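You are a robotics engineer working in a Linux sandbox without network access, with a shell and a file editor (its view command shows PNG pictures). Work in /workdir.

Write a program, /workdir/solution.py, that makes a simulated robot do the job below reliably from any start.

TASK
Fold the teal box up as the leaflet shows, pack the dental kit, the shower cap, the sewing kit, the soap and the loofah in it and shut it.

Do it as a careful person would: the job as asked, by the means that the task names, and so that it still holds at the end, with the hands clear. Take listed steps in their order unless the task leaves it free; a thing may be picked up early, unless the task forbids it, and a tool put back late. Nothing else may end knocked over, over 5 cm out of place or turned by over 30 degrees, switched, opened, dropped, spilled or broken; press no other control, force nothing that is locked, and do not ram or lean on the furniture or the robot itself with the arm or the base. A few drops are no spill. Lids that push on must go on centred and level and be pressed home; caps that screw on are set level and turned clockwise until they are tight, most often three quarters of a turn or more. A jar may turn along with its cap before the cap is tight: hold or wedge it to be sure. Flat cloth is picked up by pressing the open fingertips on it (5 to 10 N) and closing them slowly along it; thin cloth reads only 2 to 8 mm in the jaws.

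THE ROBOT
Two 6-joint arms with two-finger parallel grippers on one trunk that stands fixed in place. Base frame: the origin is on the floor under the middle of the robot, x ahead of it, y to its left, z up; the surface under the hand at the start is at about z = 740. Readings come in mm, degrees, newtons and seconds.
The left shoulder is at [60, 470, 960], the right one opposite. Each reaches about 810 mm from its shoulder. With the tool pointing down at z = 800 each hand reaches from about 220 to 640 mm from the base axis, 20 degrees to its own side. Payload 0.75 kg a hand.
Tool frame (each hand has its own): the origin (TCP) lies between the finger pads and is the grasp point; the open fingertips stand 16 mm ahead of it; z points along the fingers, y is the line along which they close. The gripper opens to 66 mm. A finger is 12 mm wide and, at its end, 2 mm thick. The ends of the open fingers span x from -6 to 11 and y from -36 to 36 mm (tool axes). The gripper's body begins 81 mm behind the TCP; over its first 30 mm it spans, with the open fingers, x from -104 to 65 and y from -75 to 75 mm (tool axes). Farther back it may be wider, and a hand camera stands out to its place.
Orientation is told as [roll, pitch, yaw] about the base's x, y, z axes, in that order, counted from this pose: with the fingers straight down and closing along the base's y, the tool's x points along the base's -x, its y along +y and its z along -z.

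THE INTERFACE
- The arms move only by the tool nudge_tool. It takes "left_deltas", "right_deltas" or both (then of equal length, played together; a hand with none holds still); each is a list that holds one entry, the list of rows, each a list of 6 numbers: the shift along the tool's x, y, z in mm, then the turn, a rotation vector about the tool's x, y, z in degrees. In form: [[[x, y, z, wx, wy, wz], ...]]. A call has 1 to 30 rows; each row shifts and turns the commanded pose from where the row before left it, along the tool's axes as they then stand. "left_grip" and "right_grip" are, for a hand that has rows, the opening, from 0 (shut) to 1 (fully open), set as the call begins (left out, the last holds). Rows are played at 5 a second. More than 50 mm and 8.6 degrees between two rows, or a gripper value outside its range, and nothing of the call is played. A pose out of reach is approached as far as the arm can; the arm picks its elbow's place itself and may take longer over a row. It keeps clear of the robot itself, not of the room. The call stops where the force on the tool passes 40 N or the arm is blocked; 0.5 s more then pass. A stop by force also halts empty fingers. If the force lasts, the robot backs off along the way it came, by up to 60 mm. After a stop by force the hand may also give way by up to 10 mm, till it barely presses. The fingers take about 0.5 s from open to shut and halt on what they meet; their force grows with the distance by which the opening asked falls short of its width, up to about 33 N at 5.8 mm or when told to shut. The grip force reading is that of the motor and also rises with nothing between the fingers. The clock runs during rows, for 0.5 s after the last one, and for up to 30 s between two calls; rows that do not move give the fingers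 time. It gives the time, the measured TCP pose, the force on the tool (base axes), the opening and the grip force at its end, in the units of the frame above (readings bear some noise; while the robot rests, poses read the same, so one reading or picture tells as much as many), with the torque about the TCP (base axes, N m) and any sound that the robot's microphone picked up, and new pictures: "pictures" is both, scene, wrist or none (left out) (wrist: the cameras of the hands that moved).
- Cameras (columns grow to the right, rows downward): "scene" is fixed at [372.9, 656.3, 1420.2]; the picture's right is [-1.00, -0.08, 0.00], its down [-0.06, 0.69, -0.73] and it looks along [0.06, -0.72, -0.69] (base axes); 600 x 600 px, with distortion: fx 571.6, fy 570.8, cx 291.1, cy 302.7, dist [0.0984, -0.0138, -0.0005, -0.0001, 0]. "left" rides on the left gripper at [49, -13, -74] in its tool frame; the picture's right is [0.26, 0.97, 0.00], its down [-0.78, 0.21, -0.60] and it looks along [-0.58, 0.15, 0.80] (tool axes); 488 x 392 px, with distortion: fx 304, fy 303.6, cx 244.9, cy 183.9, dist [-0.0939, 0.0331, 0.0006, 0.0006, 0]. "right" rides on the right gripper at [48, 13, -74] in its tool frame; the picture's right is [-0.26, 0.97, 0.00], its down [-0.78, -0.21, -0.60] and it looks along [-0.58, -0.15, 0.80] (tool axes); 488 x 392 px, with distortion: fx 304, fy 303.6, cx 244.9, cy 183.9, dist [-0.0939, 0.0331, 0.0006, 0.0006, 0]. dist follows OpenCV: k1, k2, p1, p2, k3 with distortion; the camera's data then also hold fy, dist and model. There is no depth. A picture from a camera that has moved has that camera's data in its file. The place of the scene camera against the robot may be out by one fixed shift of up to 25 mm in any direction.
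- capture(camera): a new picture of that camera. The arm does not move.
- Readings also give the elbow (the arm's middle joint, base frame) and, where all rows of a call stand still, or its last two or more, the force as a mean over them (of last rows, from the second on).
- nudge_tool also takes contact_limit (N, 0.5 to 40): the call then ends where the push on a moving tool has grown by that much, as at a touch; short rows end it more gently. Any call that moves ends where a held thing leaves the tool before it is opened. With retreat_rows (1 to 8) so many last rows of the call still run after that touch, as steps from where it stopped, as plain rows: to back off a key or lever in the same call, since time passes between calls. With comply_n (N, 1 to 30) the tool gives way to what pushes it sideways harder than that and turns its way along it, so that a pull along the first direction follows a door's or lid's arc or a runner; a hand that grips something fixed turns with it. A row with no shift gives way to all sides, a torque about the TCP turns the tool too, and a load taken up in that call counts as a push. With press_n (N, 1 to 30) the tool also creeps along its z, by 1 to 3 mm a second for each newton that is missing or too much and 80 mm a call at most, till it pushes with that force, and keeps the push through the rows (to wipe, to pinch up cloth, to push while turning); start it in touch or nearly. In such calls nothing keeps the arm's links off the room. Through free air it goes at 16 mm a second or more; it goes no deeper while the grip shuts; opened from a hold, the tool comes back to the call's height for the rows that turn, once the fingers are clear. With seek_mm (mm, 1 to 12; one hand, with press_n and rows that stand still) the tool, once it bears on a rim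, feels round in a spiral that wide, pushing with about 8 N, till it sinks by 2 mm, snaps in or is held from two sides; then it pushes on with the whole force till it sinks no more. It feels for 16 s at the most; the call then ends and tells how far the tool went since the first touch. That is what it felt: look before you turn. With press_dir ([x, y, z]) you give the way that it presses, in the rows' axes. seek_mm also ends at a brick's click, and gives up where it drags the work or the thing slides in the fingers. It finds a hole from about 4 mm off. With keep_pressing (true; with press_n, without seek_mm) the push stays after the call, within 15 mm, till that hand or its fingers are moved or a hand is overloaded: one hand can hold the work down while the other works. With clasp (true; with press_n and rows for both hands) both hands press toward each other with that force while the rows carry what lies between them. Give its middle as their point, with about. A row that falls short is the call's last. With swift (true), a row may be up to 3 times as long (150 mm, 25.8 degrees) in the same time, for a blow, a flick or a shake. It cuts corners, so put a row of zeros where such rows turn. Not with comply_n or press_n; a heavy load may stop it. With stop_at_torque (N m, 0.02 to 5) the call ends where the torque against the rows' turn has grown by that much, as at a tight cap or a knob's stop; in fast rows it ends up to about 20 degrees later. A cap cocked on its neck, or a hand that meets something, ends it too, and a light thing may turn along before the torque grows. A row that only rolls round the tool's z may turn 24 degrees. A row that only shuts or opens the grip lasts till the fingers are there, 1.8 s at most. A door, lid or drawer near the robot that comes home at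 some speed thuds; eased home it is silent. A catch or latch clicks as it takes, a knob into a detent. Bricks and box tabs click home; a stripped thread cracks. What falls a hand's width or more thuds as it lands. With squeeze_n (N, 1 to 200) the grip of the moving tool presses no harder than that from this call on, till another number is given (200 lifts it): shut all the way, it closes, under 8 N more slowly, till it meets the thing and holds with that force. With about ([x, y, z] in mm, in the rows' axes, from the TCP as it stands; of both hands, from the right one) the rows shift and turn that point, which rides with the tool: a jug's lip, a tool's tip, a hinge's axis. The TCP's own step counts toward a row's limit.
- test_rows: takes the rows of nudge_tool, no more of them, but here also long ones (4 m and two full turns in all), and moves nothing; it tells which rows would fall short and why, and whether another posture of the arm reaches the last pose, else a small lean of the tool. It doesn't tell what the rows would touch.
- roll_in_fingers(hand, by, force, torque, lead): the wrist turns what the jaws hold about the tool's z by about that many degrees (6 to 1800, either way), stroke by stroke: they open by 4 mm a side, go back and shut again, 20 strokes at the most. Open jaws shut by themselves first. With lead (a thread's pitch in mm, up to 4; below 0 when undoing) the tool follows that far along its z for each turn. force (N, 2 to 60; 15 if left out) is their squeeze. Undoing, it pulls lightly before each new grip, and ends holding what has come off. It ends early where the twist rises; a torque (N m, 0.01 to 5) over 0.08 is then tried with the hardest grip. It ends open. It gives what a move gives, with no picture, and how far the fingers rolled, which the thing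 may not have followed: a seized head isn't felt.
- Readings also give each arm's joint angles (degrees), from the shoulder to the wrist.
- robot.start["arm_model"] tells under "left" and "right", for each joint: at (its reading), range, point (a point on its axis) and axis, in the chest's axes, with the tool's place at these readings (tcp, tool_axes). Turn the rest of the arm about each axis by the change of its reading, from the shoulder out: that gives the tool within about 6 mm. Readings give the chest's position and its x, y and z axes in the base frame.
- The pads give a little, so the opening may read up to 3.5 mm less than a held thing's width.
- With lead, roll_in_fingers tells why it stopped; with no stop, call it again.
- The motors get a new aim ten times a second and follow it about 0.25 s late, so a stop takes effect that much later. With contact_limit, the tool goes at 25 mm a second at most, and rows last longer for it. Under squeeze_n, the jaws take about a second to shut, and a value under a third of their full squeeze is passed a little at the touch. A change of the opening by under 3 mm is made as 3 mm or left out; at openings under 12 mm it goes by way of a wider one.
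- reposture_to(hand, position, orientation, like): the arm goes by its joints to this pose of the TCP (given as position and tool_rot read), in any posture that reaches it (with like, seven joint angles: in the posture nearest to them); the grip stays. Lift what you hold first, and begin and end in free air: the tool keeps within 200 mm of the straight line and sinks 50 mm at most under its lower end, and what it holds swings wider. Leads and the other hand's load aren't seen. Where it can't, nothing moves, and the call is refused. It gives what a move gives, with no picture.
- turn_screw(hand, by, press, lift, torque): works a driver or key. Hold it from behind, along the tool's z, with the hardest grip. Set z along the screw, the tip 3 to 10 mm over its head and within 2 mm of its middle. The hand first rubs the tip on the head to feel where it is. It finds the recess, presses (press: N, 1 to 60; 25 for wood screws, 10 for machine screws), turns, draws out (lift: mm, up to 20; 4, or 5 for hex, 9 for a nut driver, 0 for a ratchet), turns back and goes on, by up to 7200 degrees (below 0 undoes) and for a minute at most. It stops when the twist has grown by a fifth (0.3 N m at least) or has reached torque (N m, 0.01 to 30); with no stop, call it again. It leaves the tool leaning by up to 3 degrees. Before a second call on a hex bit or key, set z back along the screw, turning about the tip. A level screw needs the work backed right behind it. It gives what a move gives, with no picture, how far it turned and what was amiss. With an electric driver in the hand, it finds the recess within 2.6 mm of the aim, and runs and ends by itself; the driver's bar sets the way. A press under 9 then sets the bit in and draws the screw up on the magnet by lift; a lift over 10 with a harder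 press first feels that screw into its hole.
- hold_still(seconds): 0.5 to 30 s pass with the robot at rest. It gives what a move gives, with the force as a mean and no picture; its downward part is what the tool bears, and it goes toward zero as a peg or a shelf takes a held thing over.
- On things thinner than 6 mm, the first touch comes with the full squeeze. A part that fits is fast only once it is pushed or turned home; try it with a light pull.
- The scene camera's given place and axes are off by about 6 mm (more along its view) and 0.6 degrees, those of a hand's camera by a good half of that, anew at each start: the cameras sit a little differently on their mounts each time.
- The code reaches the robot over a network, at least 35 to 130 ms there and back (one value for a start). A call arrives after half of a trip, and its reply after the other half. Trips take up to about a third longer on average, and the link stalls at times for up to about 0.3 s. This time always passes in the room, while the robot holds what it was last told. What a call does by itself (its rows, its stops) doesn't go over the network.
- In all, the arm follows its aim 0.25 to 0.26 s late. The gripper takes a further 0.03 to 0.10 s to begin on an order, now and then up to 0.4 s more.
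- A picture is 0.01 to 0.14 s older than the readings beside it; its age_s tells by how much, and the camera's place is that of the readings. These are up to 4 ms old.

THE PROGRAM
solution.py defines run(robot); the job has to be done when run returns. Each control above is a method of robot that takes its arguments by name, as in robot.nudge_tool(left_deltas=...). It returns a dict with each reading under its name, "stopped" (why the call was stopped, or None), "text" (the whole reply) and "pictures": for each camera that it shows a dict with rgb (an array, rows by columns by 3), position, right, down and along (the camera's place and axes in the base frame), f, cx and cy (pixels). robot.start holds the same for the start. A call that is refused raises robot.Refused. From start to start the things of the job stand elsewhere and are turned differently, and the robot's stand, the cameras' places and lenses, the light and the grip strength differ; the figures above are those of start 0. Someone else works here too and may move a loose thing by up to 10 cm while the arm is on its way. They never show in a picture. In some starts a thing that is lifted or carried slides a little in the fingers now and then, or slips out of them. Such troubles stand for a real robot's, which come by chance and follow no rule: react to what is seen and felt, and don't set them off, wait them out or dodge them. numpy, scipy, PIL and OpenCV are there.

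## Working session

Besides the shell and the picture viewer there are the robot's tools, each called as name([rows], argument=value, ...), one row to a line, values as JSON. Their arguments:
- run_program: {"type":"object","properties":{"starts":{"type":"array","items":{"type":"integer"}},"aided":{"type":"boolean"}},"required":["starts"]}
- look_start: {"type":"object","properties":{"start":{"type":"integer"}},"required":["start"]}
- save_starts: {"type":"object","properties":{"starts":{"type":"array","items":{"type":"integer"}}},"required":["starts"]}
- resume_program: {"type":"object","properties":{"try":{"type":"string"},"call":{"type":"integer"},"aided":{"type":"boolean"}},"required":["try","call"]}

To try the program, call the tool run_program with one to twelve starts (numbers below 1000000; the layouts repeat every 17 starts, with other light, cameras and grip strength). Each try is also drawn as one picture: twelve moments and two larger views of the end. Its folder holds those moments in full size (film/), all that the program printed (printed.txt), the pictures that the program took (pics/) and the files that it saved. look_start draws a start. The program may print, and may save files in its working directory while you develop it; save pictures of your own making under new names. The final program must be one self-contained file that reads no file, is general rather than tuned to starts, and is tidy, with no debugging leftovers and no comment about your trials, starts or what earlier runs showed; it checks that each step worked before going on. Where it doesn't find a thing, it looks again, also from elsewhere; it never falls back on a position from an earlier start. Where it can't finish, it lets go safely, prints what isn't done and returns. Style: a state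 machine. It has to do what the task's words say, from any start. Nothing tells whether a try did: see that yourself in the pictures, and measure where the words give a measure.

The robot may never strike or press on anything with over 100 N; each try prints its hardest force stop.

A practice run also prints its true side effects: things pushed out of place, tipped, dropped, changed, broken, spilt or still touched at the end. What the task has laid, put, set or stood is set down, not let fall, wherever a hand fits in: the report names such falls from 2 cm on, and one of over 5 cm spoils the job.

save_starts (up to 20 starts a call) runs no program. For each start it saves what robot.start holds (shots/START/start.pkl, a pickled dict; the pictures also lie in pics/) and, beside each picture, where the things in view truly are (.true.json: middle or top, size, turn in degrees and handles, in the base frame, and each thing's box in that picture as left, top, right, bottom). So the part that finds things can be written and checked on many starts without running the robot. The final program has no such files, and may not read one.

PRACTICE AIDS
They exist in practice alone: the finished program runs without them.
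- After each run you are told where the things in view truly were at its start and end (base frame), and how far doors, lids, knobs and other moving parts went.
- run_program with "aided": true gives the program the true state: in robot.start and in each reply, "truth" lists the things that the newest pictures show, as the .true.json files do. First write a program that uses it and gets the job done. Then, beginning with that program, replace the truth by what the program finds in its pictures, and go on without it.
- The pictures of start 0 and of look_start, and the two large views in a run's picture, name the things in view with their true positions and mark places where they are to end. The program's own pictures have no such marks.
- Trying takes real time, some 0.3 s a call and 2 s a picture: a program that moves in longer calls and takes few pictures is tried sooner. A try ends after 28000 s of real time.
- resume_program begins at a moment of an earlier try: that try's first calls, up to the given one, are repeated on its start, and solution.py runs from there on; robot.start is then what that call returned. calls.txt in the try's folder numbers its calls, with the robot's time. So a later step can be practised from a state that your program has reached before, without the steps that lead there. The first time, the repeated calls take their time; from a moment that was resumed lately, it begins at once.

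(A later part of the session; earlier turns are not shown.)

```bash
cd /workdir && cat > brief.sh <<'EOF'
#!/bin/bash
# brief.sh run : states, troubles and the last sighting of each state
grep -v '^      [0-9]' /workdir/runs/$1/out.txt | sed -e 's/np.float64//g; s/array//g; s/  */ /g' | awk '/^ see [0-9]+ box/{last=$0; next} {if(last!="")print last; last=""; print} END{if(last!="")print last}' | cut -c1-${2:-200}
EOF
chmod +x brief.sh; for s in 0 2 12; do echo "#### $s"; ./brief.sh 060_start$s; done
```

```text
#### 0
== 0 t0 real0 survey
 see 25 dental kit True [ 262. -318.6 748. -95.3] ('err', ([-6. , -3.6]), (-0.3), 758.0, 0)
 see 25 shower cap True [ 339.8 -374.1 748. -95.5] ('err', ([-6.2, -5.1]), (-0.5), 758.0, 0)
 see 25 sewing kit True [ 348.5 -278. 748. -95.4] ('err', ([-4.5, -4. ]), (-0.4), 756.0, 0)
 see 25 soap True [ 428.9 -383.3 748. -95.4] ('err', ([-4.1, -7.3]), (-0.4), 757.0, 0)
 see 25 loofah True [ 437.8 -286.2 748. -95.2] ('err', ([-3.2, -5.2]), (-0.2), 759.0, 0)
== 25 t43 real47 fold right right margin 18
 see 55 box [330.2 -2.3 -5.8 0. ] err [-0.8 -2.3] -0.8 tilt 0 moved 4 R=92/88 rfe=-36/-38 rbe=-36/-38
== 55 t92 real114 move_box
 see 67 box [436.6 227.1 -14.9 0. ] err [ 0.6 -3.9] -0.9 tilt 0 moved 3 R=92/88 rfe=-37/-38 rbe=-40/-38
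== 67 t129 real169 fold left left margin 25
 see 71 box [437.1 228.2 -14.7 0. ] err [ 1.1 -2.8] -0.7 tilt 0 moved 1 R=93/88 rfe=-39/-38 rbe=-37/-38
 STOP stopped in row 3 (left hand): the force on the tool passed its limit at 48 N (the readings are from after the stop); the commanded pose is now the measured one
 STOP stopped in row 10 (left hand): the force on the tool passed its limit at 40 N (the readings are from after the stop); the commanded pose is now the measured one
 see 97 box [446.7 223. -14.5 0. ] err [ 1.7 -4. ] -0.5 tilt 0 moved 11 R=93/88 rfe=-36/-38 rbe=-36/-38 L=89/83 lfe=-24/-10 lbe=-25/-10
== 97 t172 real235 fold right_front_ear left margin 12
 see 121 box [452.2 219.8 -16.7 0. ] err [ 1.2 -5.2] -0.7 tilt 0 moved 9 R=94/89 rfe=90/88 rbe=-34/-38 L=90/83 lfe=-23/-10 lbe=-23/-10
== 121 t213 real300 fold left_front_ear left margin 28
 see 144 box [446. 220.8 -14.4 0. ] err [ 2. -4.2] -0.4 tilt 0 moved 10 R=95/89 rfe=93/88 rbe=-35/-38 L=89/83 lfe=90/88 lbe=-23/-10
== 144 t254 real355 fold right_back_ear left margin 28
 see 168 box [445.9 221.9 -14. 0. ] err [ 1.9 -3.1] -0.0 tilt 0 moved 2 R=95/89 rfe=93/88 rbe=91/90 L=88/83 lfe=90/88 lbe=-22/-10
== 168 t295 real415 fold left_back_ear left margin 28
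 see 189 box [445.7 220.8 -15.3 0. ] err [-0.3 -3.2] -1.3 tilt 0 moved 4 R=92/89 rfe=93/88 rbe=94/90 L=84/83 lfe=90/88 lbe=90/89
== 189 t327 real461 move_box
 see 201 box [357.2 15.5 -15.3 0. ] err [-0.8 -2.5] -0.3 tilt 0 moved 5 R=93/89 rfe=93/88 rbe=94/90 L=86/83 lfe=89/88 lbe=90/89
== 201 t355 real500 fold front right margin 28
 see 233 box [362. 16.6 -14.2 0. ] err [-1. -2.4] -0.2 tilt 0 moved 6 fr=41/43 to=52/51 in=11/13 R=93/89 rfe=93/89 rbe=94/90 L=87/83 lfe=89/89 lbe=90/89
== 233 t401 real563 fold inner right margin 28
 see 238 box [361.7 16.7 -14.2 0. ] err [-1.3 -2.3] -0.2 tilt 0 moved 0 fr=44/43 to=50/51 in=9/13 R=92/89 rfe=93/89 rbe=94/90 L=87/83 lfe=89/89 lbe=92/89
 STOP stopped in row 7 (right hand): the force on the tool passed its limit at 44 N (the readings are from after the stop); the commanded pose is now the measured one
inner: stopped in row 7 (right hand): the force on the tool passed its limit at 44 N (the readings are from after the stop); the commanded pose is now the measured one
 see 255 box [354.1 19.8 -13.5 0. ] err [-1.9 -2.2] -0.5 tilt 0 moved 8 fr=47/48 to=55/51 in=14/14 R=92/89 rfe=95/89 rbe=95/90 L=87/83 lfe=89/89 lbe=90/89
== 255 t437 real608 fold inner right margin 28
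 see 283 box [351.1 -11. -12.8 0. ] err [ -5.9 -34. ] 0.2 tilt 0 moved 31 fr=93/51 to=79/53 in=97/56 R=95/89 rfe=87/89 rbe=95/90 L=85/83 lfe=90/88 lbe=90/89
== 283 t476 real661 fold tabs right margin 28
 see 298 box [349.9 -1.5 -13.3 0. ] err [ -7.1 -25.5] -0.3 tilt 0 moved 2 fr=76/41 to=50/53 in=55/54 R=92/89 rfe=86/87 rbe=95/90 L=87/83 lfe=84/86 lbe=90/89
== 298 t490 real679 fold inner right margin 28
 see 302 box [355.1 21.3 -13.3 0. ] err [-1.9 -2.7] -0.3 tilt 0 moved 23 fr=75/41 to=49/53 in=55/54 R=92/89 rfe=86/87 rbe=94/90 L=87/83 lfe=84/86 lbe=90/89
== 302 t497 real688 fold inner right margin 28
 see 306 box [354.8 21.3 -13.4 0. ] err [-2.2 -2.7] -0.4 tilt 0 moved 0 fr=74/41 to=48/53 in=54/54 R=92/89 rfe=86/87 rbe=94/90 L=88/83 lfe=84/86 lbe=92/89
 STOP stopped in row 7 (right hand): the force on the tool passed its limit at 48 N (the readings are from after the stop); the commanded pose is now the measured one
inner: stopped in row 7 (right hand): the force on the tool passed its limit at 48 N (the readings are from after the stop); the commanded pose is now the measured one
 see 322 box [354.2 19.9 -13.4 0. ] err [-1.8 -3.1] -0.4 tilt 0 moved 2 fr=52/51 to=51/53 in=52/50 R=92/89 rfe=86/89 rbe=94/90 L=88/83 lfe=84/89 lbe=90/89
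== end 322 t526 real725 ['front', 'left', 'left_back_ear', 'left_front_ear', 'right', 'right_back_ear', 'right_front_ear']
#### 2
== 0 t0 real0 survey
 see 21 dental kit True [578.1 10. 748. -24.8] ('err', ([ 9.1, -2. ]), (0.2), 758.0, 0)
 see 21 shower cap True [500.2 -43.4 748. -24.3] ('err', ([10.2, -1.4]), (0.7), 758.0, 0)
 see 21 sewing kit True [587. -83.3 748. -25.4] ('err', ([10. , -1.3]), (-0.4), 756.0, 0)
 see 21 soap True [ 463.2 -122. 748. -25.2] ('err', ([10.2, 0. ]), (-0.2), 757.0, 0)
 see 21 loofah True [ 549.6 -162.4 748. -25. ] ('err', ([ 9.6, -0.4]), (-0.0), 759.0, 0)
== 21 t25 real34 fold right left margin 28
 see 50 box [276.9 186.2 43.7 0. ] err [ 8.9 -1.8] -0.3 tilt 0 moved 10 R=92/88 rfe=-30/-39 rbe=-25/-39
== 50 t70 real99 move_box
== 50 t70 real111 make_room
 see 53 board True [539.3 -72.3 740. -25.4] ('err', ([ 9.3, -1.3]), (-0.4))
 see 64 board True [ 595.7 -128.4 740. -30.8] ('err', ([9.7, 0.6]), (-0.8))
 see 75 board True [ 597.9 -130.7 740. -30.6] ('err', ([9.9, 0.3]), (-0.6))
 see 86 board True [ 603.7 -136.5 740. -30. ] ('err', ([9.7, 0.5]), (0.0))
== 86 t136 real185 move_box
 see 98 box [391.5 114.5 53.9 0. ] err [11.5 -0.5] -0.1 tilt 0 moved 4 R=90/88 rfe=-41/-39 rbe=-36/-39
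== 98 t170 real235 fold left right margin 27
 see 128 box [391.6 114.5 54.2 0. ] err [10.6 -0.5] 0.2 tilt 0 moved 2 R=93/88 rfe=-39/-39 rbe=-35/-39
== 128 t214 real298 fold left right margin 26
 see 158 box [392.8 113.6 54.3 0. ] err [10.8 -0.4] 0.3 tilt 0 moved 2 R=92/88 rfe=-39/-39 rbe=-34/-39 L=93/89 lfe=-25/-37 lbe=-33/-37
== 158 t258 real360 fold right_front_ear left margin 21
 see 163 box [391.4 112.5 53.9 0. ] err [ 9.4 -1.5] -0.1 tilt 0 moved 2 R=93/88 rfe=-39/-39 rbe=-36/-39 L=94/89 lfe=-26/-37 lbe=-34/-37
 STOP out of reach
right_front_ear: out of reach
 see 176 box [397.4 76.8 55.6 0. ] err [ 9.4 -1.2] 0.6 tilt 0 moved 36 R=93/88 rfe=-12/-19 rbe=-39/-39 L=94/89 lfe=-25/-37 lbe=-37/-37
== 176 t285 real400 move_box
 see 188 box [391.3 143.2 37.8 0. ] err [10.3 -0.8] -0.2 tilt 0 moved 9 R=94/88 rfe=-19/-19 rbe=-39/-39 L=93/88 lfe=-27/-37 lbe=-38/-37
== 188 t319 real445 fold left_front_ear right margin 28
 see 210 box [390.5 144. 37.9 0. ] err [9.5 0. ] -0.1 tilt 0 moved 1 R=93/88 rfe=-21/-19 rbe=-39/-39 L=94/89 lfe=90/89 lbe=-35/-37
== 210 t353 real498 fold right_back_ear left margin 28
 see 232 box [391.4 141.3 37.8 0. ] err [10.4 -2.7] -0.2 tilt 0 moved 3 R=93/89 rfe=-21/-19 rbe=92/90 L=94/89 lfe=90/89 lbe=-35/-37
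== 232 t386 real549 move_box
Trouble: no place for the fold right_front_ear
Not done: right_front_ear, left_back_ear, front, inner, tabs, back, right_wing, left_wing, flap, dental kit, shower cap, sewing kit, soap, loofah, shut
== end 236 t408 real576 ['left', 'left_front_ear', 'right', 'right_back_ear']
#### 12
== 0 t0 real0 survey
 see 25 dental kit True [511.8 -3. 748. -46.6] ('err', ([-2.2, 3. ]), (0.4), 758.0, 0)
 see 25 shower cap True [604.2 19. 748. -46.6] ('err', ([-2.8, 4. ]), (0.4), 758.0, 0)
 see 25 sewing kit True [538.6 88.5 748. -46.7] ('err', ([-2.4, 3.5]), (0.3), 756.0, 0)
 see 25 soap True [668.2 79.5 748. -46.6] ('err', ([-2.8, 4.5]), (0.4), 757.0, 0)
 see 25 loofah True [602.9 149.5 748. -47. ] ('err', ([-3.1, 4.5]), (0.0), 759.0, 0)
== 25 t48 real55 move_box
== 25 t48 real67 make_room
 see 28 board True [578.3 61.2 740. -46.6] ('err', ([-2.7, 4.2]), (0.4))
 see 39 board True [606.1 55.8 740. -40.2] ('err', ([-2.9, 4.8]), (0.8))
 see 50 board True [654.3 58.6 740. -23.4] ('err', ([-2.7, 5.6]), (0.6))
 see 61 board True [654.8 58.2 740. -23.5] ('err', ([-3.2, 5.2]), (0.5))
 see 72 board True [656.8 56.9 740. -23.7] ('err', ([-3.2, 5.9]), (0.3))
 see 83 board True [659.7 54.5 740. -23.9] ('err', ([-3.3, 5.5]), (0.1))
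 see 94 board True [660.8 54.1 740. -24.1] ('err', ([-3.2, 6.1]), (-0.1))
 see 105 board True [661.4 53.4 740. -24.1] ('err', ([-2.6, 5.4]), (-0.1))
 see 116 board True [662.9 52.4 740. -24.1] ('err', ([-3.1, 5.4]), (-0.1))
Trouble: sliding the board keeps failing
Not done: right, left, right_front_ear, left_front_ear, right_back_ear, left_back_ear, front, inner, tabs, back, right_wing, left_wing, flap, dental kit, shower cap, sewing kit, soap, loofah, shut
== end 120 t204 real235 []
```

```bash
cd /workdir && cat > calls.sh <<'EOF'
#!/bin/bash
# calls.sh run from to [drop-regex]: the moves between two call numbers
awk -v a=$2 -v b=$3 '/^      [0-9]/{n=$1} n>=a && n<=b' /workdir/runs/$1/out.txt | sed -E -e 's/  */ /g' -e "s/ (${4:-zzz})=[-0-9/]+//g" | cut -c1-220
EOF
chmod +x calls.sh; ./calls.sh 060_start7 205 257 'rbe|lbe'
```

```text
 205 L[1 56 6] e[1 1 1] F[-7 4 5] g0 389,72,741/-4/0 R=89 rfe=88 lfe=86
 206 L[2 55 4] e[2 0 -1] F[-1 1 28] g0 390,72,741/-4/0 R=89 rfe=88 lfe=86
 208 R[84 -11 48] e[1 0 -2] F[-7 5 -4] g66 L[-142 -4 4] e[0 2 -1] F[-2 -1 29] g0 390,72,741/-4/0 R=89 rfe=88 lfe=86
 209 R[82 -11 16] e[-1 0 0] F[-1 1 2] g66 L[-142 -4 4] e[0 2 -1] F[-1 0 29] g0 390,72,741/-4/0 R=89 rfe=88 lfe=86
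 210 R[79 -10 5] e[-2 0 1] F[6 -5 3] g66 L[-142 -4 4] e[0 2 -1] F[-1 0 29] g0 390,72,741/-4/0 R=89 rfe=88 lfe=86
 211 R[79 -10 5] e[-3 1 0] F[3 -2 11] g66 L[-141 -4 4] e[0 2 -1] F[-2 -2 28] g0 390,72,741/-4/0 R=89 rfe=88 lfe=86
 212 R[76 -9 5] e[2 2 0] F[15 -7 12] g66 L[-141 -4 4] e[0 2 -1] F[-9 -7 27] g0 390,72,741/-4/0 R=89 rfe=88 lfe=86
 213 R[76 -9 5] e[1 2 0] F[4 2 3] g66 L[-141 -4 4] e[0 2 -1] F[-10 -7 29] g0 390,72,741/-4/0 R=89 rfe=88 lfe=86
 214 R[76 -9 6] e[1 2 0] F[4 0 3] g66 L[-141 -4 4] e[0 2 -1] F[-11 -7 28] g0 390,72,741/-4/0 fr=2 R=89 rfe=88 lfe=86
 215 R[75 2 6] e[1 2 -1] F[17 -6 4] g66 L[-141 -3 4] e[0 3 0] F[-10 -7 27] g0 390,72,741/-4/0 fr=2 R=89 rfe=88 lfe=86
 216 R[69 1 39] e[5 3 -4] F[10 -2 -5] g66 L[-141 -3 4] e[0 3 0] F[-6 -3 26] g0 390,72,741/-4/0 fr=9 to=10 in=9 R=89 rfe=88 lfe=86
 217 R[40 6 44] e[-3 6 5] F[13 -2 5] g66 L[-141 -3 4] e[0 3 0] F[-8 -6 28] g0 391,72,741/-4/0 fr=3 to=52 in=15 R=89 rfe=88 lfe=86
 218 R[-3 -3 40] e[-3 2 4] F[12 -5 3] g66 L[-141 -3 4] e[0 3 0] F[-7 -3 27] g0 391,72,741/-4/0 fr=8 to=112 in=10 R=89 rfe=88 lfe=86
 219 R[33 -6 22] e[0 1 -1] F[-8 5 -4] g66 L[-141 -3 4] e[0 3 0] F[-3 -4 29] g0 391,72,741/-4/0 to=59 R=89 rfe=88 lfe=86
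 220 R[26 -6 18] e[-2 0 1] F[3 -1 4] g66 L[-141 -3 4] e[0 3 0] F[-7 -3 28] g0 391,72,741/-4/0 to=64 in=2 R=89 rfe=88 lfe=86
 221 R[23 -5 26] e[1 2 -2] F[8 -1 -7] g66 L[-141 -3 4] e[0 3 0] F[-7 -1 30] g0 391,72,741/-4/0 fr=9 to=72 R=89 rfe=88 lfe=86
 222 R[6 -2 49] e[1 4 8] F[22 -9 11] g66 L[-142 -2 4] e[-1 4 0] F[-6 -1 28] g0 392,72,741/-4/0 fr=43 to=74 R=89 rfe=88 lfe=86
 223 R[-35 -2 60] e[-8 3 16] F[15 -5 10] g66 L[-142 -2 4] e[-1 4 0] F[-7 -1 29] g0 392,72,741/-4/0 fr=90 to=74 R=89 rfe=90 lfe=91
 224 R[22 -3 44] e[0 2 -1] F[-11 7 -4] g66 L[-142 -2 4] e[-1 4 0] F[-3 -2 30] g0 392,72,741/-4/0 fr=43 to=57 R=89 rfe=89 lfe=86
 225 R[28 -6 119] e[0 -1 -1] F[-1 0 -4] g66 L[-142 -2 4] e[-1 4 0] F[-3 -2 29] g0 392,72,741/-4/0 fr=43 to=57 R=89 rfe=88 L=88 lfe=86
 226 L[5 55 5] e[5 0 0] F[2 1 9] g0 393,71,741/-4/0 fr=43 to=57 R=89 rfe=88 L=88 lfe=86
 227 L[1 58 61] e[1 3 -4] F[1 -1 -4] g0 392,72,742/-4/0 fr=43 to=57 R=89 rfe=88 L=88 lfe=86
 228 L[-100 -63 116] e[-3 4 -3] F[6 -8 -3] g66 R[66 -125 228] e[0 -3 -1] F[0 0 -4] g66 392,72,742/-4/0 fr=43 to=57 R=89 rfe=89 L=88 lfe=86
 see 231 box [388.2 73.5 -3.5 0. ] err [-3.8 1.5] 0.5 tilt 0 moved 3 fr=41/43 to=52/57 in=13/1 R=92/89 rfe=91/89 L=93/88 lfe=90/86
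== 231 t389 real551 fold inner right margin 28
 232 L[-16 167 30] e[4 -3 -3] F[-5 2 2] g0 R[-21 -172 115] e[-1 5 0] F[6 9 -2] g66 392,72,742/-4/0 fr=43 to=57 rfe=88 lfe=86
 see 235 box [387.4 73.8 -3.6 0. ] err [-4.6 1.8] 0.4 tilt 0 moved 1 fr=43/43 to=51/57 in=12/1 R=92/89 rfe=91/89 L=93/88 lfe=90/86
 236 L[-20 171 4] e[0 1 1] F[2 0 5] g0 392,72,741/-4/0 fr=43 to=57 rfe=89 L=88 lfe=86
 237 L[-20 171 4] e[0 1 1] F[1 0 22] g0 392,72,742/-4/0 fr=43 to=57 rfe=89 L=88 lfe=86
 239 R[90 2 114] e[1 1 0] F[-8 5 -2] g66 L[-257 0 4] e[-1 0 1] F[1 1 22] g0 392,72,742/-4/0 fr=43 to=57 rfe=89 L=88 lfe=86
 240 R[91 3 70] e[2 3 0] F[-1 1 2] g66 L[-257 0 4] e[-1 0 1] F[1 1 23] g0 392,72,742/-4/0 fr=43 to=57 rfe=89 L=88 lfe=86
 241 R[29 2 83] e[1 2 1] F[11 -5 0] g66 L[-257 0 4] e[-1 0 1] F[-2 0 23] g0 392,72,742/-4/0 fr=64 to=67 rfe=89 L=88 lfe=87
 242 R[9 2 73] e[2 2 1] F[10 -5 1] g66 L[-257 0 4] e[-1 0 1] F[-2 0 23] g0 392,72,742/-4/0 fr=75 to=77 in=3 rfe=89 L=88 lfe=88
 243 R[-3 2 51] e[2 2 3] F[11 -5 8] g66 L[-257 0 4] e[-1 0 1] F[1 1 20] g0 392,72,741/-4/0 fr=82 to=94 in=11 rfe=90 L=90 lfe=91
 244 R[-12 3 52] e[4 3 4] F[14 -5 9] g44 L[-257 0 4] e[-1 0 1] F[0 2 20] g0 392,72,741/-4/0 fr=81 to=93 in=12 R=90 rfe=90 L=90 lfe=90
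 245 R[-15 3 24] e[1 3 2] F[0 0 6] g45 L[-257 0 4] e[-1 0 1] F[-1 2 24] g0 392,72,742/-4/0 fr=88 to=98 in=38 R=91 rfe=90 L=91 lfe=90
 246 R[-11 4 22] e[-4 3 6] F[-15 7 2] g27 L[-258 0 4] e[-1 0 1] F[0 1 24] g0 393,72,742/-4/0 fr=89 to=98 in=53 R=91 rfe=90 L=91 lfe=90
 247 R[-9 4 21] e[-5 4 15] F[1 -2 19] g21 L[-258 0 3] e[-2 0 0] F[0 4 19] g0 393,72,741/-4/0 fr=89 to=97 in=62 R=91 rfe=90 L=91 lfe=90
 248 R[-9 4 21] e[-5 4 15] F[1 -2 19] g21 L[-258 0 3] e[-2 0 0] F[0 2 20] g0 393,72,741/-4/0 fr=89 to=97 in=62 R=91 rfe=90 L=91 lfe=90
 249 R[-9 4 20] e[-5 4 14] F[11 -5 10] g23 L[-258 0 3] e[-2 0 0] F[0 1 24] g0 393,72,741/-4/0 fr=90 to=92 in=68 R=91 rfe=90 L=91 lfe=90
 250 R[-8 4 20] e[-4 4 14] F[-8 4 5] g20 L[-258 0 3] e[-2 0 0] F[0 0 23] g0 393,72,741/-4/0 fr=89 to=91 in=71 R=90 rfe=90 L=90 lfe=90
 251 R[-8 4 20] e[-5 4 14] F[4 -1 0] g30 L[-258 0 4] e[-2 0 1] F[0 0 24] g0 393,72,742/-4/0 fr=89 to=92 in=63 R=90 rfe=90 L=90 lfe=90
 252 R[-2 2 80] e[2 2 0] F[0 0 -4] g30 L[-258 0 4] e[-1 0 1] F[0 0 21] g0 393,72,742/-4/0 fr=50 to=58 in=38 rfe=89 L=90 lfe=87
 253 L[-20 171 4] e[0 2 1] F[0 2 10] g0 393,72,742/-4/0 fr=50 to=57 in=38 rfe=89 L=90 lfe=87
 254 L[-21 172 63] e[-1 2 0] F[0 0 -5] g0 393,72,742/-4/0 fr=50 to=57 in=38 R=89 rfe=89 L=89 lfe=87
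 255 L[-57 98 151] e[-3 2 3] F[0 1 -5] g66 R[-102 -53 135] e[0 -2 3] F[-1 -1 -4] g66 393,72,742/-4/0 fr=50 to=57 in=38 R=89 rfe=89 L=89 lfe=87
 see 258 box [385.6 42.9 -3.5 0. ] err [ -7.4 -29.1] 0.5 tilt 0 moved 31 fr=94/50 to=79/57 in=97/38 R=94/89 rfe=88/89 L=93/89 lfe=87/87
== 258 t427 real603 fold tabs right margin 28
```

```bash
cd /workdir && ./calls.sh 060_start0 241 280 'rbe|lbe' | sed -E 's/ L\[[^g]*g0//' ; echo; ./calls.sh 060_start0 74 92 'R|rfe|rbe'
```

```text
 242 R[89 -2 115] e[0 -1 0] F[0 0 -5] g66 363,19,741/-14/0 fr=43 to=51 in=13 R=89 rfe=90 L=83 lfe=89
 243 R[88 -2 71] e[-1 -1 1] F[-2 1 3] g66 363,19,741/-14/0 fr=43 to=51 in=13 R=89 rfe=90 L=83 lfe=89
 244 R[27 -2 85] e[-1 -1 3] F[8 -3 1] g66 363,19,741/-14/0 fr=61 to=59 in=14 R=89 rfe=90 L=83 lfe=89
 245 R[6 -2 75] e[-1 -1 3] F[9 -3 1] g66 363,19,741/-14/0 fr=72 to=67 in=15 R=89 rfe=90 L=83 lfe=89
 246 R[-6 -2 50] e[-1 -1 2] F[7 -3 3] g66 363,19,741/-14/0 fr=78 to=86 in=21 R=89 rfe=90 L=90 lfe=96
 247 R[-18 -1 53] e[-2 -1 5] F[10 -3 8] g44 363,19,741/-14/0 fr=86 to=77 in=19 R=89 rfe=90 L=87 lfe=92
 STOP stopped in row 7 (right hand): the force on the tool passed its limit at 44 N (the readings are from after the stop); the commanded pose is now the measured one
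 248 R[-24 -1 54] e[0 0 0] F[2 -1 6] g44 364,19,741/-14/0 fr=91 to=73 in=16 R=89 rfe=90 L=86 lfe=105
inner: stopped in row 7 (right hand): the force on the tool passed its limit at 44 N (the readings are from after the stop); the commanded pose is now the measured one
 249 R[-1 -61 57] e[0 1 3] F[1 5 -2] g59 364,19,741/-14/0 fr=83 to=57 in=14 R=89 rfe=90 L=83 lfe=89
 250 R[-1 -60 123] e[1 2 9] F[0 0 -4] g59 364,19,741/-14/0 fr=48 to=51 in=14 R=89 rfe=90 L=83 lfe=89
 251 L[-205 -74 250] e[-3 3 4] F[1 0 3] g66 356,22,741/-13/0 fr=48 to=51 in=14 R=89 rfe=90 L=83 lfe=89
 252 R[-84 -64 138] e[2 2 5] F[3 10 -3] g66 356,22,741/-13/0 fr=48 to=51 in=14 R=89 rfe=90 L=83 lfe=89
 see 255 box [354.1 19.8 -13.5 0. ] err [-1.9 -2.2] -0.5 tilt 0 moved 8 fr=47/48 to=55/51 in=14/14 R=92/89 rfe=95/89 L=87/83 lfe=89/89
== 255 t437 real608 fold inner right margin 28
 256 R[0 -168 120] e[0 0 1] F[4 8 -2] g66 356,22,741/-13/0 fr=48 to=51 in=14 R=89 rfe=90 lfe=89
 see 259 box [354.5 19.6 -13.4 0. ] err [-1.5 -2.4] -0.4 tilt 0 moved 1 fr=49/48 to=52/51 in=11/14 R=91/89 rfe=95/89 L=87/83 lfe=88/89
 260 356,22,741/-13/0 fr=48 to=51 in=14 R=89 rfe=90 L=83 lfe=89
 261 356,22,741/-13/0 fr=48 to=51 in=14 R=89 rfe=90 L=83 lfe=89
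 263 R[81 0 119] e[-1 -1 -1] F[6 -3 0] g66 356,22,741/-13/0 fr=48 to=51 in=14 R=89 rfe=90 L=83 lfe=89
 264 R[81 1 75] e[0 0 0] F[-2 1 2] g66 356,22,741/-13/0 fr=48 to=51 in=14 R=89 rfe=90 L=83 lfe=89
 265 R[26 -1 82] e[-2 -1 0] F[9 -4 1] g66 356,22,741/-13/0 fr=63 to=59 in=14 R=89 rfe=90 L=83 lfe=89
 266 R[6 -1 73] e[-1 -1 0] F[9 -3 1] g66 356,22,741/-13/0 fr=74 to=66 in=15 R=89 rfe=90 L=83 lfe=89
 267 R[-6 -1 48] e[-1 -1 0] F[8 -3 5] g66 356,22,741/-13/0 fr=82 to=85 in=21 R=89 rfe=90 L=90 lfe=96
 268 R[-16 -1 47] e[1 -1 -1] F[10 -4 2] g44 356,22,741/-13/0 fr=85 to=85 in=21 R=89 rfe=90 L=90 lfe=96
 269 R[-18 0 24] e[-1 -1 2] F[-3 0 7] g44 356,22,741/-13/0 fr=89 to=97 in=33 R=90 rfe=90 L=90 lfe=91
 270 R[-12 0 22] e[-5 0 6] F[-10 2 1] g26 356,23,741/-13/0 fr=89 to=97 in=53 R=90 rfe=90 L=90 lfe=90
 271 R[-10 1 21] e[-6 0 15] F[5 -3 22] g19 357,23,741/-13/0 fr=89 to=96 in=64 R=90 rfe=90 L=90 lfe=90
 272 R[-10 1 21] e[-6 0 15] F[6 -2 22] g19 357,23,741/-13/0 fr=89 to=95 in=65 R=90 rfe=90 L=90 lfe=90
 273 R[-10 1 20] e[-6 0 14] F[17 -5 17] g21 357,23,741/-13/0 fr=90 to=89 in=72 R=90 rfe=90 L=89 lfe=90
 274 R[-5 1 20] e[-1 1 14] F[3 -1 14] g8 357,23,741/-13/0 fr=90 to=70 in=110 R=90 rfe=90 L=88 lfe=90
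 275 R[-9 2 20] e[-5 1 14] F[1 0 3] g30 357,23,741/-13/0 fr=88 to=70 in=85 R=90 rfe=90 L=88 lfe=89
 276 R[-5 -2 81] e[-1 -2 1] F[0 -1 -5] g30 357,23,741/-13/0 fr=51 to=53 in=56 R=89 rfe=90 L=83 lfe=88
 277 357,23,741/-13/0 fr=51 to=53 in=56 R=89 rfe=90 L=83 lfe=88
 278 357,23,742/-13/0 fr=51 to=53 in=56 R=89 rfe=90 L=83 lfe=88
 279 L[-207 -73 241] e[-5 1 -4] F[-3 7 -2] g66 357,23,742/-13/0 fr=51 to=53 in=56 R=89 rfe=90 L=83 lfe=88
 280 R[-89 -68 134] e[-2 -3 1] F[2 9 -1] g66 357,23,742/-13/0 fr=51 to=53 in=56 R=89 rfe=90 L=83 lfe=88
 see 283 box [351.1 -11. -12.8 0. ] err [ -5.9 -34. ] 0.2 tilt 0 moved 31 fr=93/51 to=79/53 in=97/56 R=95/89 rfe=87/89 L=85/83 lfe=90/88
== 283 t476 real661 fold tabs right margin 28

 75 L[27 10 48] e[1 -1 -2] F[-1 1 3] g66 R[-131 54 9] e[1 -3 2] F[1 3 28] g0 436,231,742/-14/0
 76 L[27 11 14] e[1 -1 -2] F[0 2 3] g66 R[-131 54 9] e[1 -3 2] F[1 2 27] g0 436,231,742/-14/0
 77 L[24 12 5] e[-1 1 1] F[5 -3 7] g66 R[-131 54 9] e[1 -3 2] F[1 3 27] g0 436,231,742/-14/0
 78 L[24 13 5] e[-1 1 0] F[5 -1 15] g66 R[-131 54 9] e[1 -3 2] F[1 3 24] g0 436,231,742/-14/0
 79 L[23 13 4] e[6 1 0] F[24 -8 24] g66 R[-90 43 9] e[41 -15 1] F[-2 -2 28] g0 436,231,742/-14/0
 80 L[21 14 4] e[3 2 0] F[21 -8 11] g66 R[-90 43 9] e[41 -15 2] F[-1 -2 29] g0 436,231,742/-14/0 L=2
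 81 L[21 15 5] e[3 2 -1] F[21 -6 9] g66 R[-90 43 9] e[41 -15 2] F[-1 -3 29] g0 436,231,742/-14/0 L=4
 82 L[15 4 6] e[-2 3 0] F[16 -6 1] g66 R[-90 43 9] e[41 -14 2] F[0 -1 28] g0 439,230,742/-15/0 L=5
 83 L[-7 4 50] e[-5 1 1] F[3 0 -7] g66 R[-95 45 9] e[36 -13 2] F[1 4 28] g0 441,229,742/-15/0 L=57
 84 L[-26 9 47] e[-3 2 1] F[9 -4 2] g66 R[-107 48 9] e[24 -10 2] F[2 5 29] g0 441,229,742/-15/0 L=78
 85 L[-54 10 46] e[-5 2 0] F[7 -1 1] g66 R[-107 47 9] e[24 -11 2] F[-2 -3 26] g0 441,229,742/-15/0 L=116
 86 L[-66 11 41] e[-2 3 4] F[0 3 7] g66 R[-113 49 9] e[19 -9 2] F[2 8 31] g0 441,229,742/-15/0 L=138 lfe=-4 lbe=-2
 STOP stopped in row 3 (left hand): the force on the tool passed its limit at 48 N (the readings are from after the stop); the commanded pose is now the measured one
 87 L[-67 13 41] e[0 0 0] F[4 -1 6] g66 R[-121 50 10] e[0 0 0] F[1 3 2] g0 441,229,742/-15/0 L=142 lfe=-12 lbe=-12
 STOP stopped in row 10 (left hand): the force on the tool passed its limit at 40 N (the readings are from after the stop); the commanded pose is now the measured one
 88 L[-71 13 39] e[0 0 0] F[5 -2 6] g66 R[-126 60 9] e[0 0 0] F[1 2 4] g0 443,228,741/-15/0 L=148 lfe=-27 lbe=-27
 89 L[-26 8 49] e[-2 1 3] F[-6 4 -4] g66 R[-132 57 9] e[-1 -1 2] F[1 2 20] g0 445,227,742/-14/0 L=83 lfe=-10 lbe=-10
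 90 L[-26 8 110] e[-2 1 3] F[0 0 -5] g66 R[-132 57 9] e[-1 -1 2] F[1 1 20] g0 445,227,742/-14/0 L=83 lfe=-10 lbe=-10
 91 R[33 -110 10] e[3 0 3] F[-1 -1 -3] g0 445,227,742/-14/0 L=83 lfe=-10 lbe=-10
 92 R[33 -108 78] e[3 1 11] F[5 10 -6] g0 445,227,742/-14/0 L=83 lfe=-10 lbe=-10
```

```bash
cd /workdir && ./calls.sh 060_start2 104 117 'R|rfe|rbe'; echo;  ./calls.sh 060_start2 136 146 'R|rfe|rbe'; echo; ./calls.sh 060_start2 165 172 'rbe|lfe|lbe'; echo; ./calls.sh 060_start12 29 60;  ./calls.sh 060_start2 54 62
```

```text
 104 L[31 -1 3] e[1 0 -3] F[-1 3 24] g0 380,115,741/54/0
 106 R[24 10 51] e[-2 1 1] F[1 1 -4] g66 L[-133 7 3] e[-1 0 -3] F[1 -3 26] g0 380,115,741/54/0
 107 R[22 8 19] e[-3 -1 3] F[-2 0 3] g66 L[-133 7 3] e[-1 0 -3] F[0 -3 26] g0 380,115,741/54/0
 108 R[20 8 9] e[-4 -1 5] F[8 1 2] g66 L[-133 7 3] e[-1 0 -3] F[0 -3 26] g0 381,115,741/54/0
 109 R[20 8 7] e[-4 -1 3] F[10 2 10] g65 L[-133 7 3] e[-1 0 -3] F[1 -4 24] g0 381,115,741/54/0
 110 R[7 15 10] e[-9 6 3] F[11 1 3] g66 L[-133 7 3] e[-1 0 -3] F[-9 0 28] g0 381,115,741/54/0
 111 R[4 17 12] e[-13 7 5] F[-12 -1 -4] g66 L[-133 7 3] e[-1 0 -3] F[-8 0 27] g0 381,115,741/54/0
 112 R[3 19 11] e[-14 8 3] F[-12 -1 -4] g66 L[-133 7 3] e[-1 0 -3] F[-8 1 27] g0 381,115,741/54/0
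 113 R[0 3 18] e[-16 3 9] F[10 0 1] g66 L[-133 7 3] e[-1 0 -3] F[-7 1 27] g0 381,115,741/54/0
 114 R[-14 6 62] e[-11 5 10] F[11 1 2] g66 L[-133 7 3] e[-1 0 -3] F[-5 0 25] g0 381,115,741/54/0
 115 R[-31 9 56] e[-7 4 7] F[14 1 2] g66 L[-133 7 3] e[-1 0 -3] F[-3 -1 26] g0 381,115,741/54/0
 116 R[-58 10 54] e[-7 3 6] F[9 0 2] g66 L[-133 7 3] e[-1 0 -3] F[-4 1 27] g0 381,115,741/54/0
 117 R[-65 10 31] e[1 3 -8] F[-16 0 -5] g66 L[-132 7 3] e[-1 1 -3] F[-2 -6 28] g0 381,115,741/54/0

 136 R[26 9 48] e[0 -1 -1] F[3 1 2] g66 L[-134 7 3] e[-2 0 -3] F[-1 0 28] g0 381,115,741/54/0
 137 R[26 9 18] e[0 -1 2] F[-2 -1 2] g66 L[-134 7 3] e[-2 0 -3] F[-1 -5 30] g0 381,115,741/54/0
 138 R[23 8 6] e[-1 -2 2] F[10 2 2] g66 L[-134 7 3] e[-2 0 -3] F[1 -5 29] g0 381,115,741/54/0
 139 R[23 8 5] e[-2 -2 0] F[4 2 8] g66 L[-134 7 3] e[-2 0 -3] F[1 -4 29] g0 381,115,741/54/0
 140 R[20 7 4] e[3 -4 -1] F[30 3 14] g66 L[-134 7 3] e[-3 0 -3] F[-7 1 25] g0 381,115,741/54/0
 141 R[21 8 3] e[3 -4 -1] F[8 1 2] g66 L[-134 7 3] e[-3 0 -3] F[-8 -1 28] g0 381,115,741/54/0 L=2
 142 R[20 8 4] e[3 -3 -2] F[7 2 6] g66 L[-135 7 3] e[-3 0 -3] F[-9 0 26] g0 381,115,741/54/0 L=4
 143 R[19 -2 6] e[2 -3 -1] F[27 1 3] g66 L[-134 7 3] e[-3 0 -3] F[-8 -3 28] g0 382,115,741/54/0 L=5
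 144 R[-7 0 53] e[-5 -2 4] F[15 -1 -2] g66 L[-134 7 3] e[-3 1 -3] F[-6 -4 28] g0 382,115,741/54/0 L=64
 145 R[-26 5 51] e[-3 -2 5] F[18 0 3] g66 L[-134 7 3] e[-3 1 -3] F[-3 -3 26] g0 382,115,741/54/0 L=85
 146 R[-53 5 47] e[-3 -2 2] F[18 1 2] g66 L[-134 7 3] e[-3 1 -3] F[-4 -5 27] g0 382,115,741/54/0 L=119

 165 R[-33 54 2] e[2 -1 -2] F[-6 -1 16] g0 382,114,741/54/0 R=88 rfe=-39 L=89
 167 L[14 -36 69] e[1 2 -6] F[0 -16 -3] g60 R[-135 137 2] e[2 -1 -2] F[-6 -1 17] g0 382,114,741/54/0 R=88 rfe=-39 L=89
 168 L[14 -38 37] e[0 0 -1] F[0 -2 2] g60 R[-135 137 2] e[2 -1 -2] F[-6 -1 16] g0 382,114,741/54/0 R=88 rfe=-39 L=89
 169 L[15 -38 36] e[1 0 -2] F[2 -2 6] g2 R[-135 137 2] e[2 -1 -2] F[-6 -1 17] g0 382,114,741/54/0 R=89 rfe=-19 L=89
 STOP out of reach
 170 L[4 -40 36] e[0 0 0] F[1 2 -5] g2 R[-135 138 2] e[0 0 0] F[-6 -2 17] g0 382,114,742/54/0 R=89 rfe=-3 L=89
right_front_ear: out of reach
 171 L[105 -128 49] e[-1 -5 13] F[0 0 -5] g16 382,114,741/54/0 R=88 rfe=-19 L=89
 172 L[104 -128 136] e[-1 -5 21] F[-1 -2 -4] g16 382,114,741/54/0 R=88 rfe=-19 L=89

 29 L[-102 -212 44] e[0 -2 -6] F[-6 -9 -4] g0 296,210,741/80/0 
 30 L[-106 -210 15] e[-3 0 5] F[4 6 3] g0 296,210,741/80/0 
 31 L[-103 -208 8] e[-1 2 -2] F[-1 -2 10] g0 296,210,741/80/0 
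 32 L[-126 -303 8] e[-17 17 -2] F[4 14 15] g0 296,210,741/80/0 
 33 L[-124 -313 9] e[-14 7 -2] F[1 14 13] g0 296,210,741/80/0 
 34 L[-115 -320 8] e[-5 0 -2] F[-1 12 11] g0 296,210,741/80/0 
 35 L[-85 -343 17] e[30 -23 8] F[5 14 3] g0 296,210,741/80/0 
 36 L[-114 -323 71] e[-4 -3 1] F[-1 0 -4] g0 296,210,741/80/0 
 37 L[-10 -362 208] e[0 -2 0] F[-7 -13 0] g65 R[-320 -326 217] e[2 1 -2] F[8 -7 -1] g66 296,210,741/80/0 
 see 39 board True [606.1 55.8 740. -40.2] ('err', array([-2.9, 4.8]), np.float64(0.8))
 40 L[-117 -236 42] e[-3 3 -8] F[-6 -7 -3] g0 296,210,741/80/0 
 41 L[-115 -245 25] e[0 -6 14] F[4 7 3] g0 296,210,741/80/0 
 42 L[-111 -239 9] e[3 -1 -2] F[0 -1 4] g0 296,210,741/80/0 
 43 L[-127 -312 9] e[-7 8 -2] F[5 13 10] g0 296,210,741/80/0 
 44 L[-125 -318 8] e[-5 2 -2] F[0 7 8] g0 296,210,741/80/0 
 45 L[-125 -319 8] e[-4 2 -2] F[-6 -6 9] g0 296,210,741/80/0 
 46 L[-114 -335 26] e[11 -16 17] F[6 13 3] g0 296,210,741/80/0 
 47 L[-124 -324 81] e[-3 -3 11] F[-1 -1 -4] g0 296,210,741/80/0 
 48 L[-9 -363 214] e[0 -4 6] F[-5 -10 -2] g66 R[-323 -327 217] e[-1 0 -2] F[7 -6 -3] g66 296,210,741/80/0 
 see 50 board True [654.3 58.6 740. -23.4] ('err', array([-2.7, 5.6]), np.float64(0.6))
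 51 L[-41 -317 58] e[-4 -1 8] F[-1 -2 3] g0 296,210,741/80/0 
 52 L[-40 -324 25] e[-2 -7 14] F[4 10 12] g0 296,210,741/80/0 
 53 L[-40 -324 24] e[-2 -7 13] F[-1 3 20] g0 296,210,741/80/0 
 54 L[-53 -354 24] e[2 -2 13] F[11 24 27] g0 296,210,741/80/0 
 55 L[-54 -354 24] e[1 -3 14] F[-1 -6 16] g0 296,210,741/80/0 
 56 L[-54 -354 25] e[1 -2 14] F[-3 -12 14] g0 296,210,741/80/0 
 57 L[-54 -354 26] e[0 1 1] F[-2 -9 -3] g0 296,210,741/80/0 
 58 L[-56 -355 65] e[-1 -3 -5] F[-1 -2 -5] g0 296,210,741/80/0 
 59 L[-10 -361 203] e[0 -1 -5] F[-7 -15 -1] g66 R[-321 -328 223] e[1 -1 4] F[0 -1 -4] g66 296,210,741/80/0 
 see 61 board True [654.8 58.2 740. -23.5] ('err', array([-3.2, 5.2]), np.float64(0.5))
 54 R[-1 -379 52] e[8 3 2] F[2 -1 4] g0 268,188,742/44/0 R=88 rfe=-39 rbe=-39
 55 R[-8 -381 11] e[1 1 1] F[-9 2 3] g0 268,188,742/44/0 R=88 rfe=-39 rbe=-39
 56 R[-8 -382 11] e[1 0 0] F[6 -2 12] g0 268,188,742/44/0 R=88 rfe=-39 rbe=-39
 57 R[12 -442 10] e[8 49 -1] F[-9 11 19] g0 268,188,742/44/0 R=88 rfe=-39 rbe=-39
 58 R[4 -510 9] e[-1 -18 -1] F[-6 8 16] g0 268,188,742/44/0 R=88 rfe=-39 rbe=-39
 59 R[-1 -511 10] e[-6 -19 -1] F[14 -4 6] g0 268,188,742/44/0 R=88 rfe=-39 rbe=-39
 60 R[-8 -541 11] e[-7 -30 1] F[-9 5 4] g0 268,188,742/44/0 R=88 rfe=-39 rbe=-39
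 61 R[11 -486 65] e[7 6 -6] F[4 -2 -5] g0 268,188,742/44/0 R=88 rfe=-39 rbe=-39
 62 L[63 -249 225] e[-3 2 6] F[1 7 -1] g66 R[-97 -461 91] e[5 1 -6] F[10 -4 -3] g66 268,188,742/44/0 R=88 rfe=-39 rbe=-39
 see 64 board True [ 595.7 -128.4 740. -30.8] ('err', array([9.7, 0.6]), np.float64(-0.8))
```

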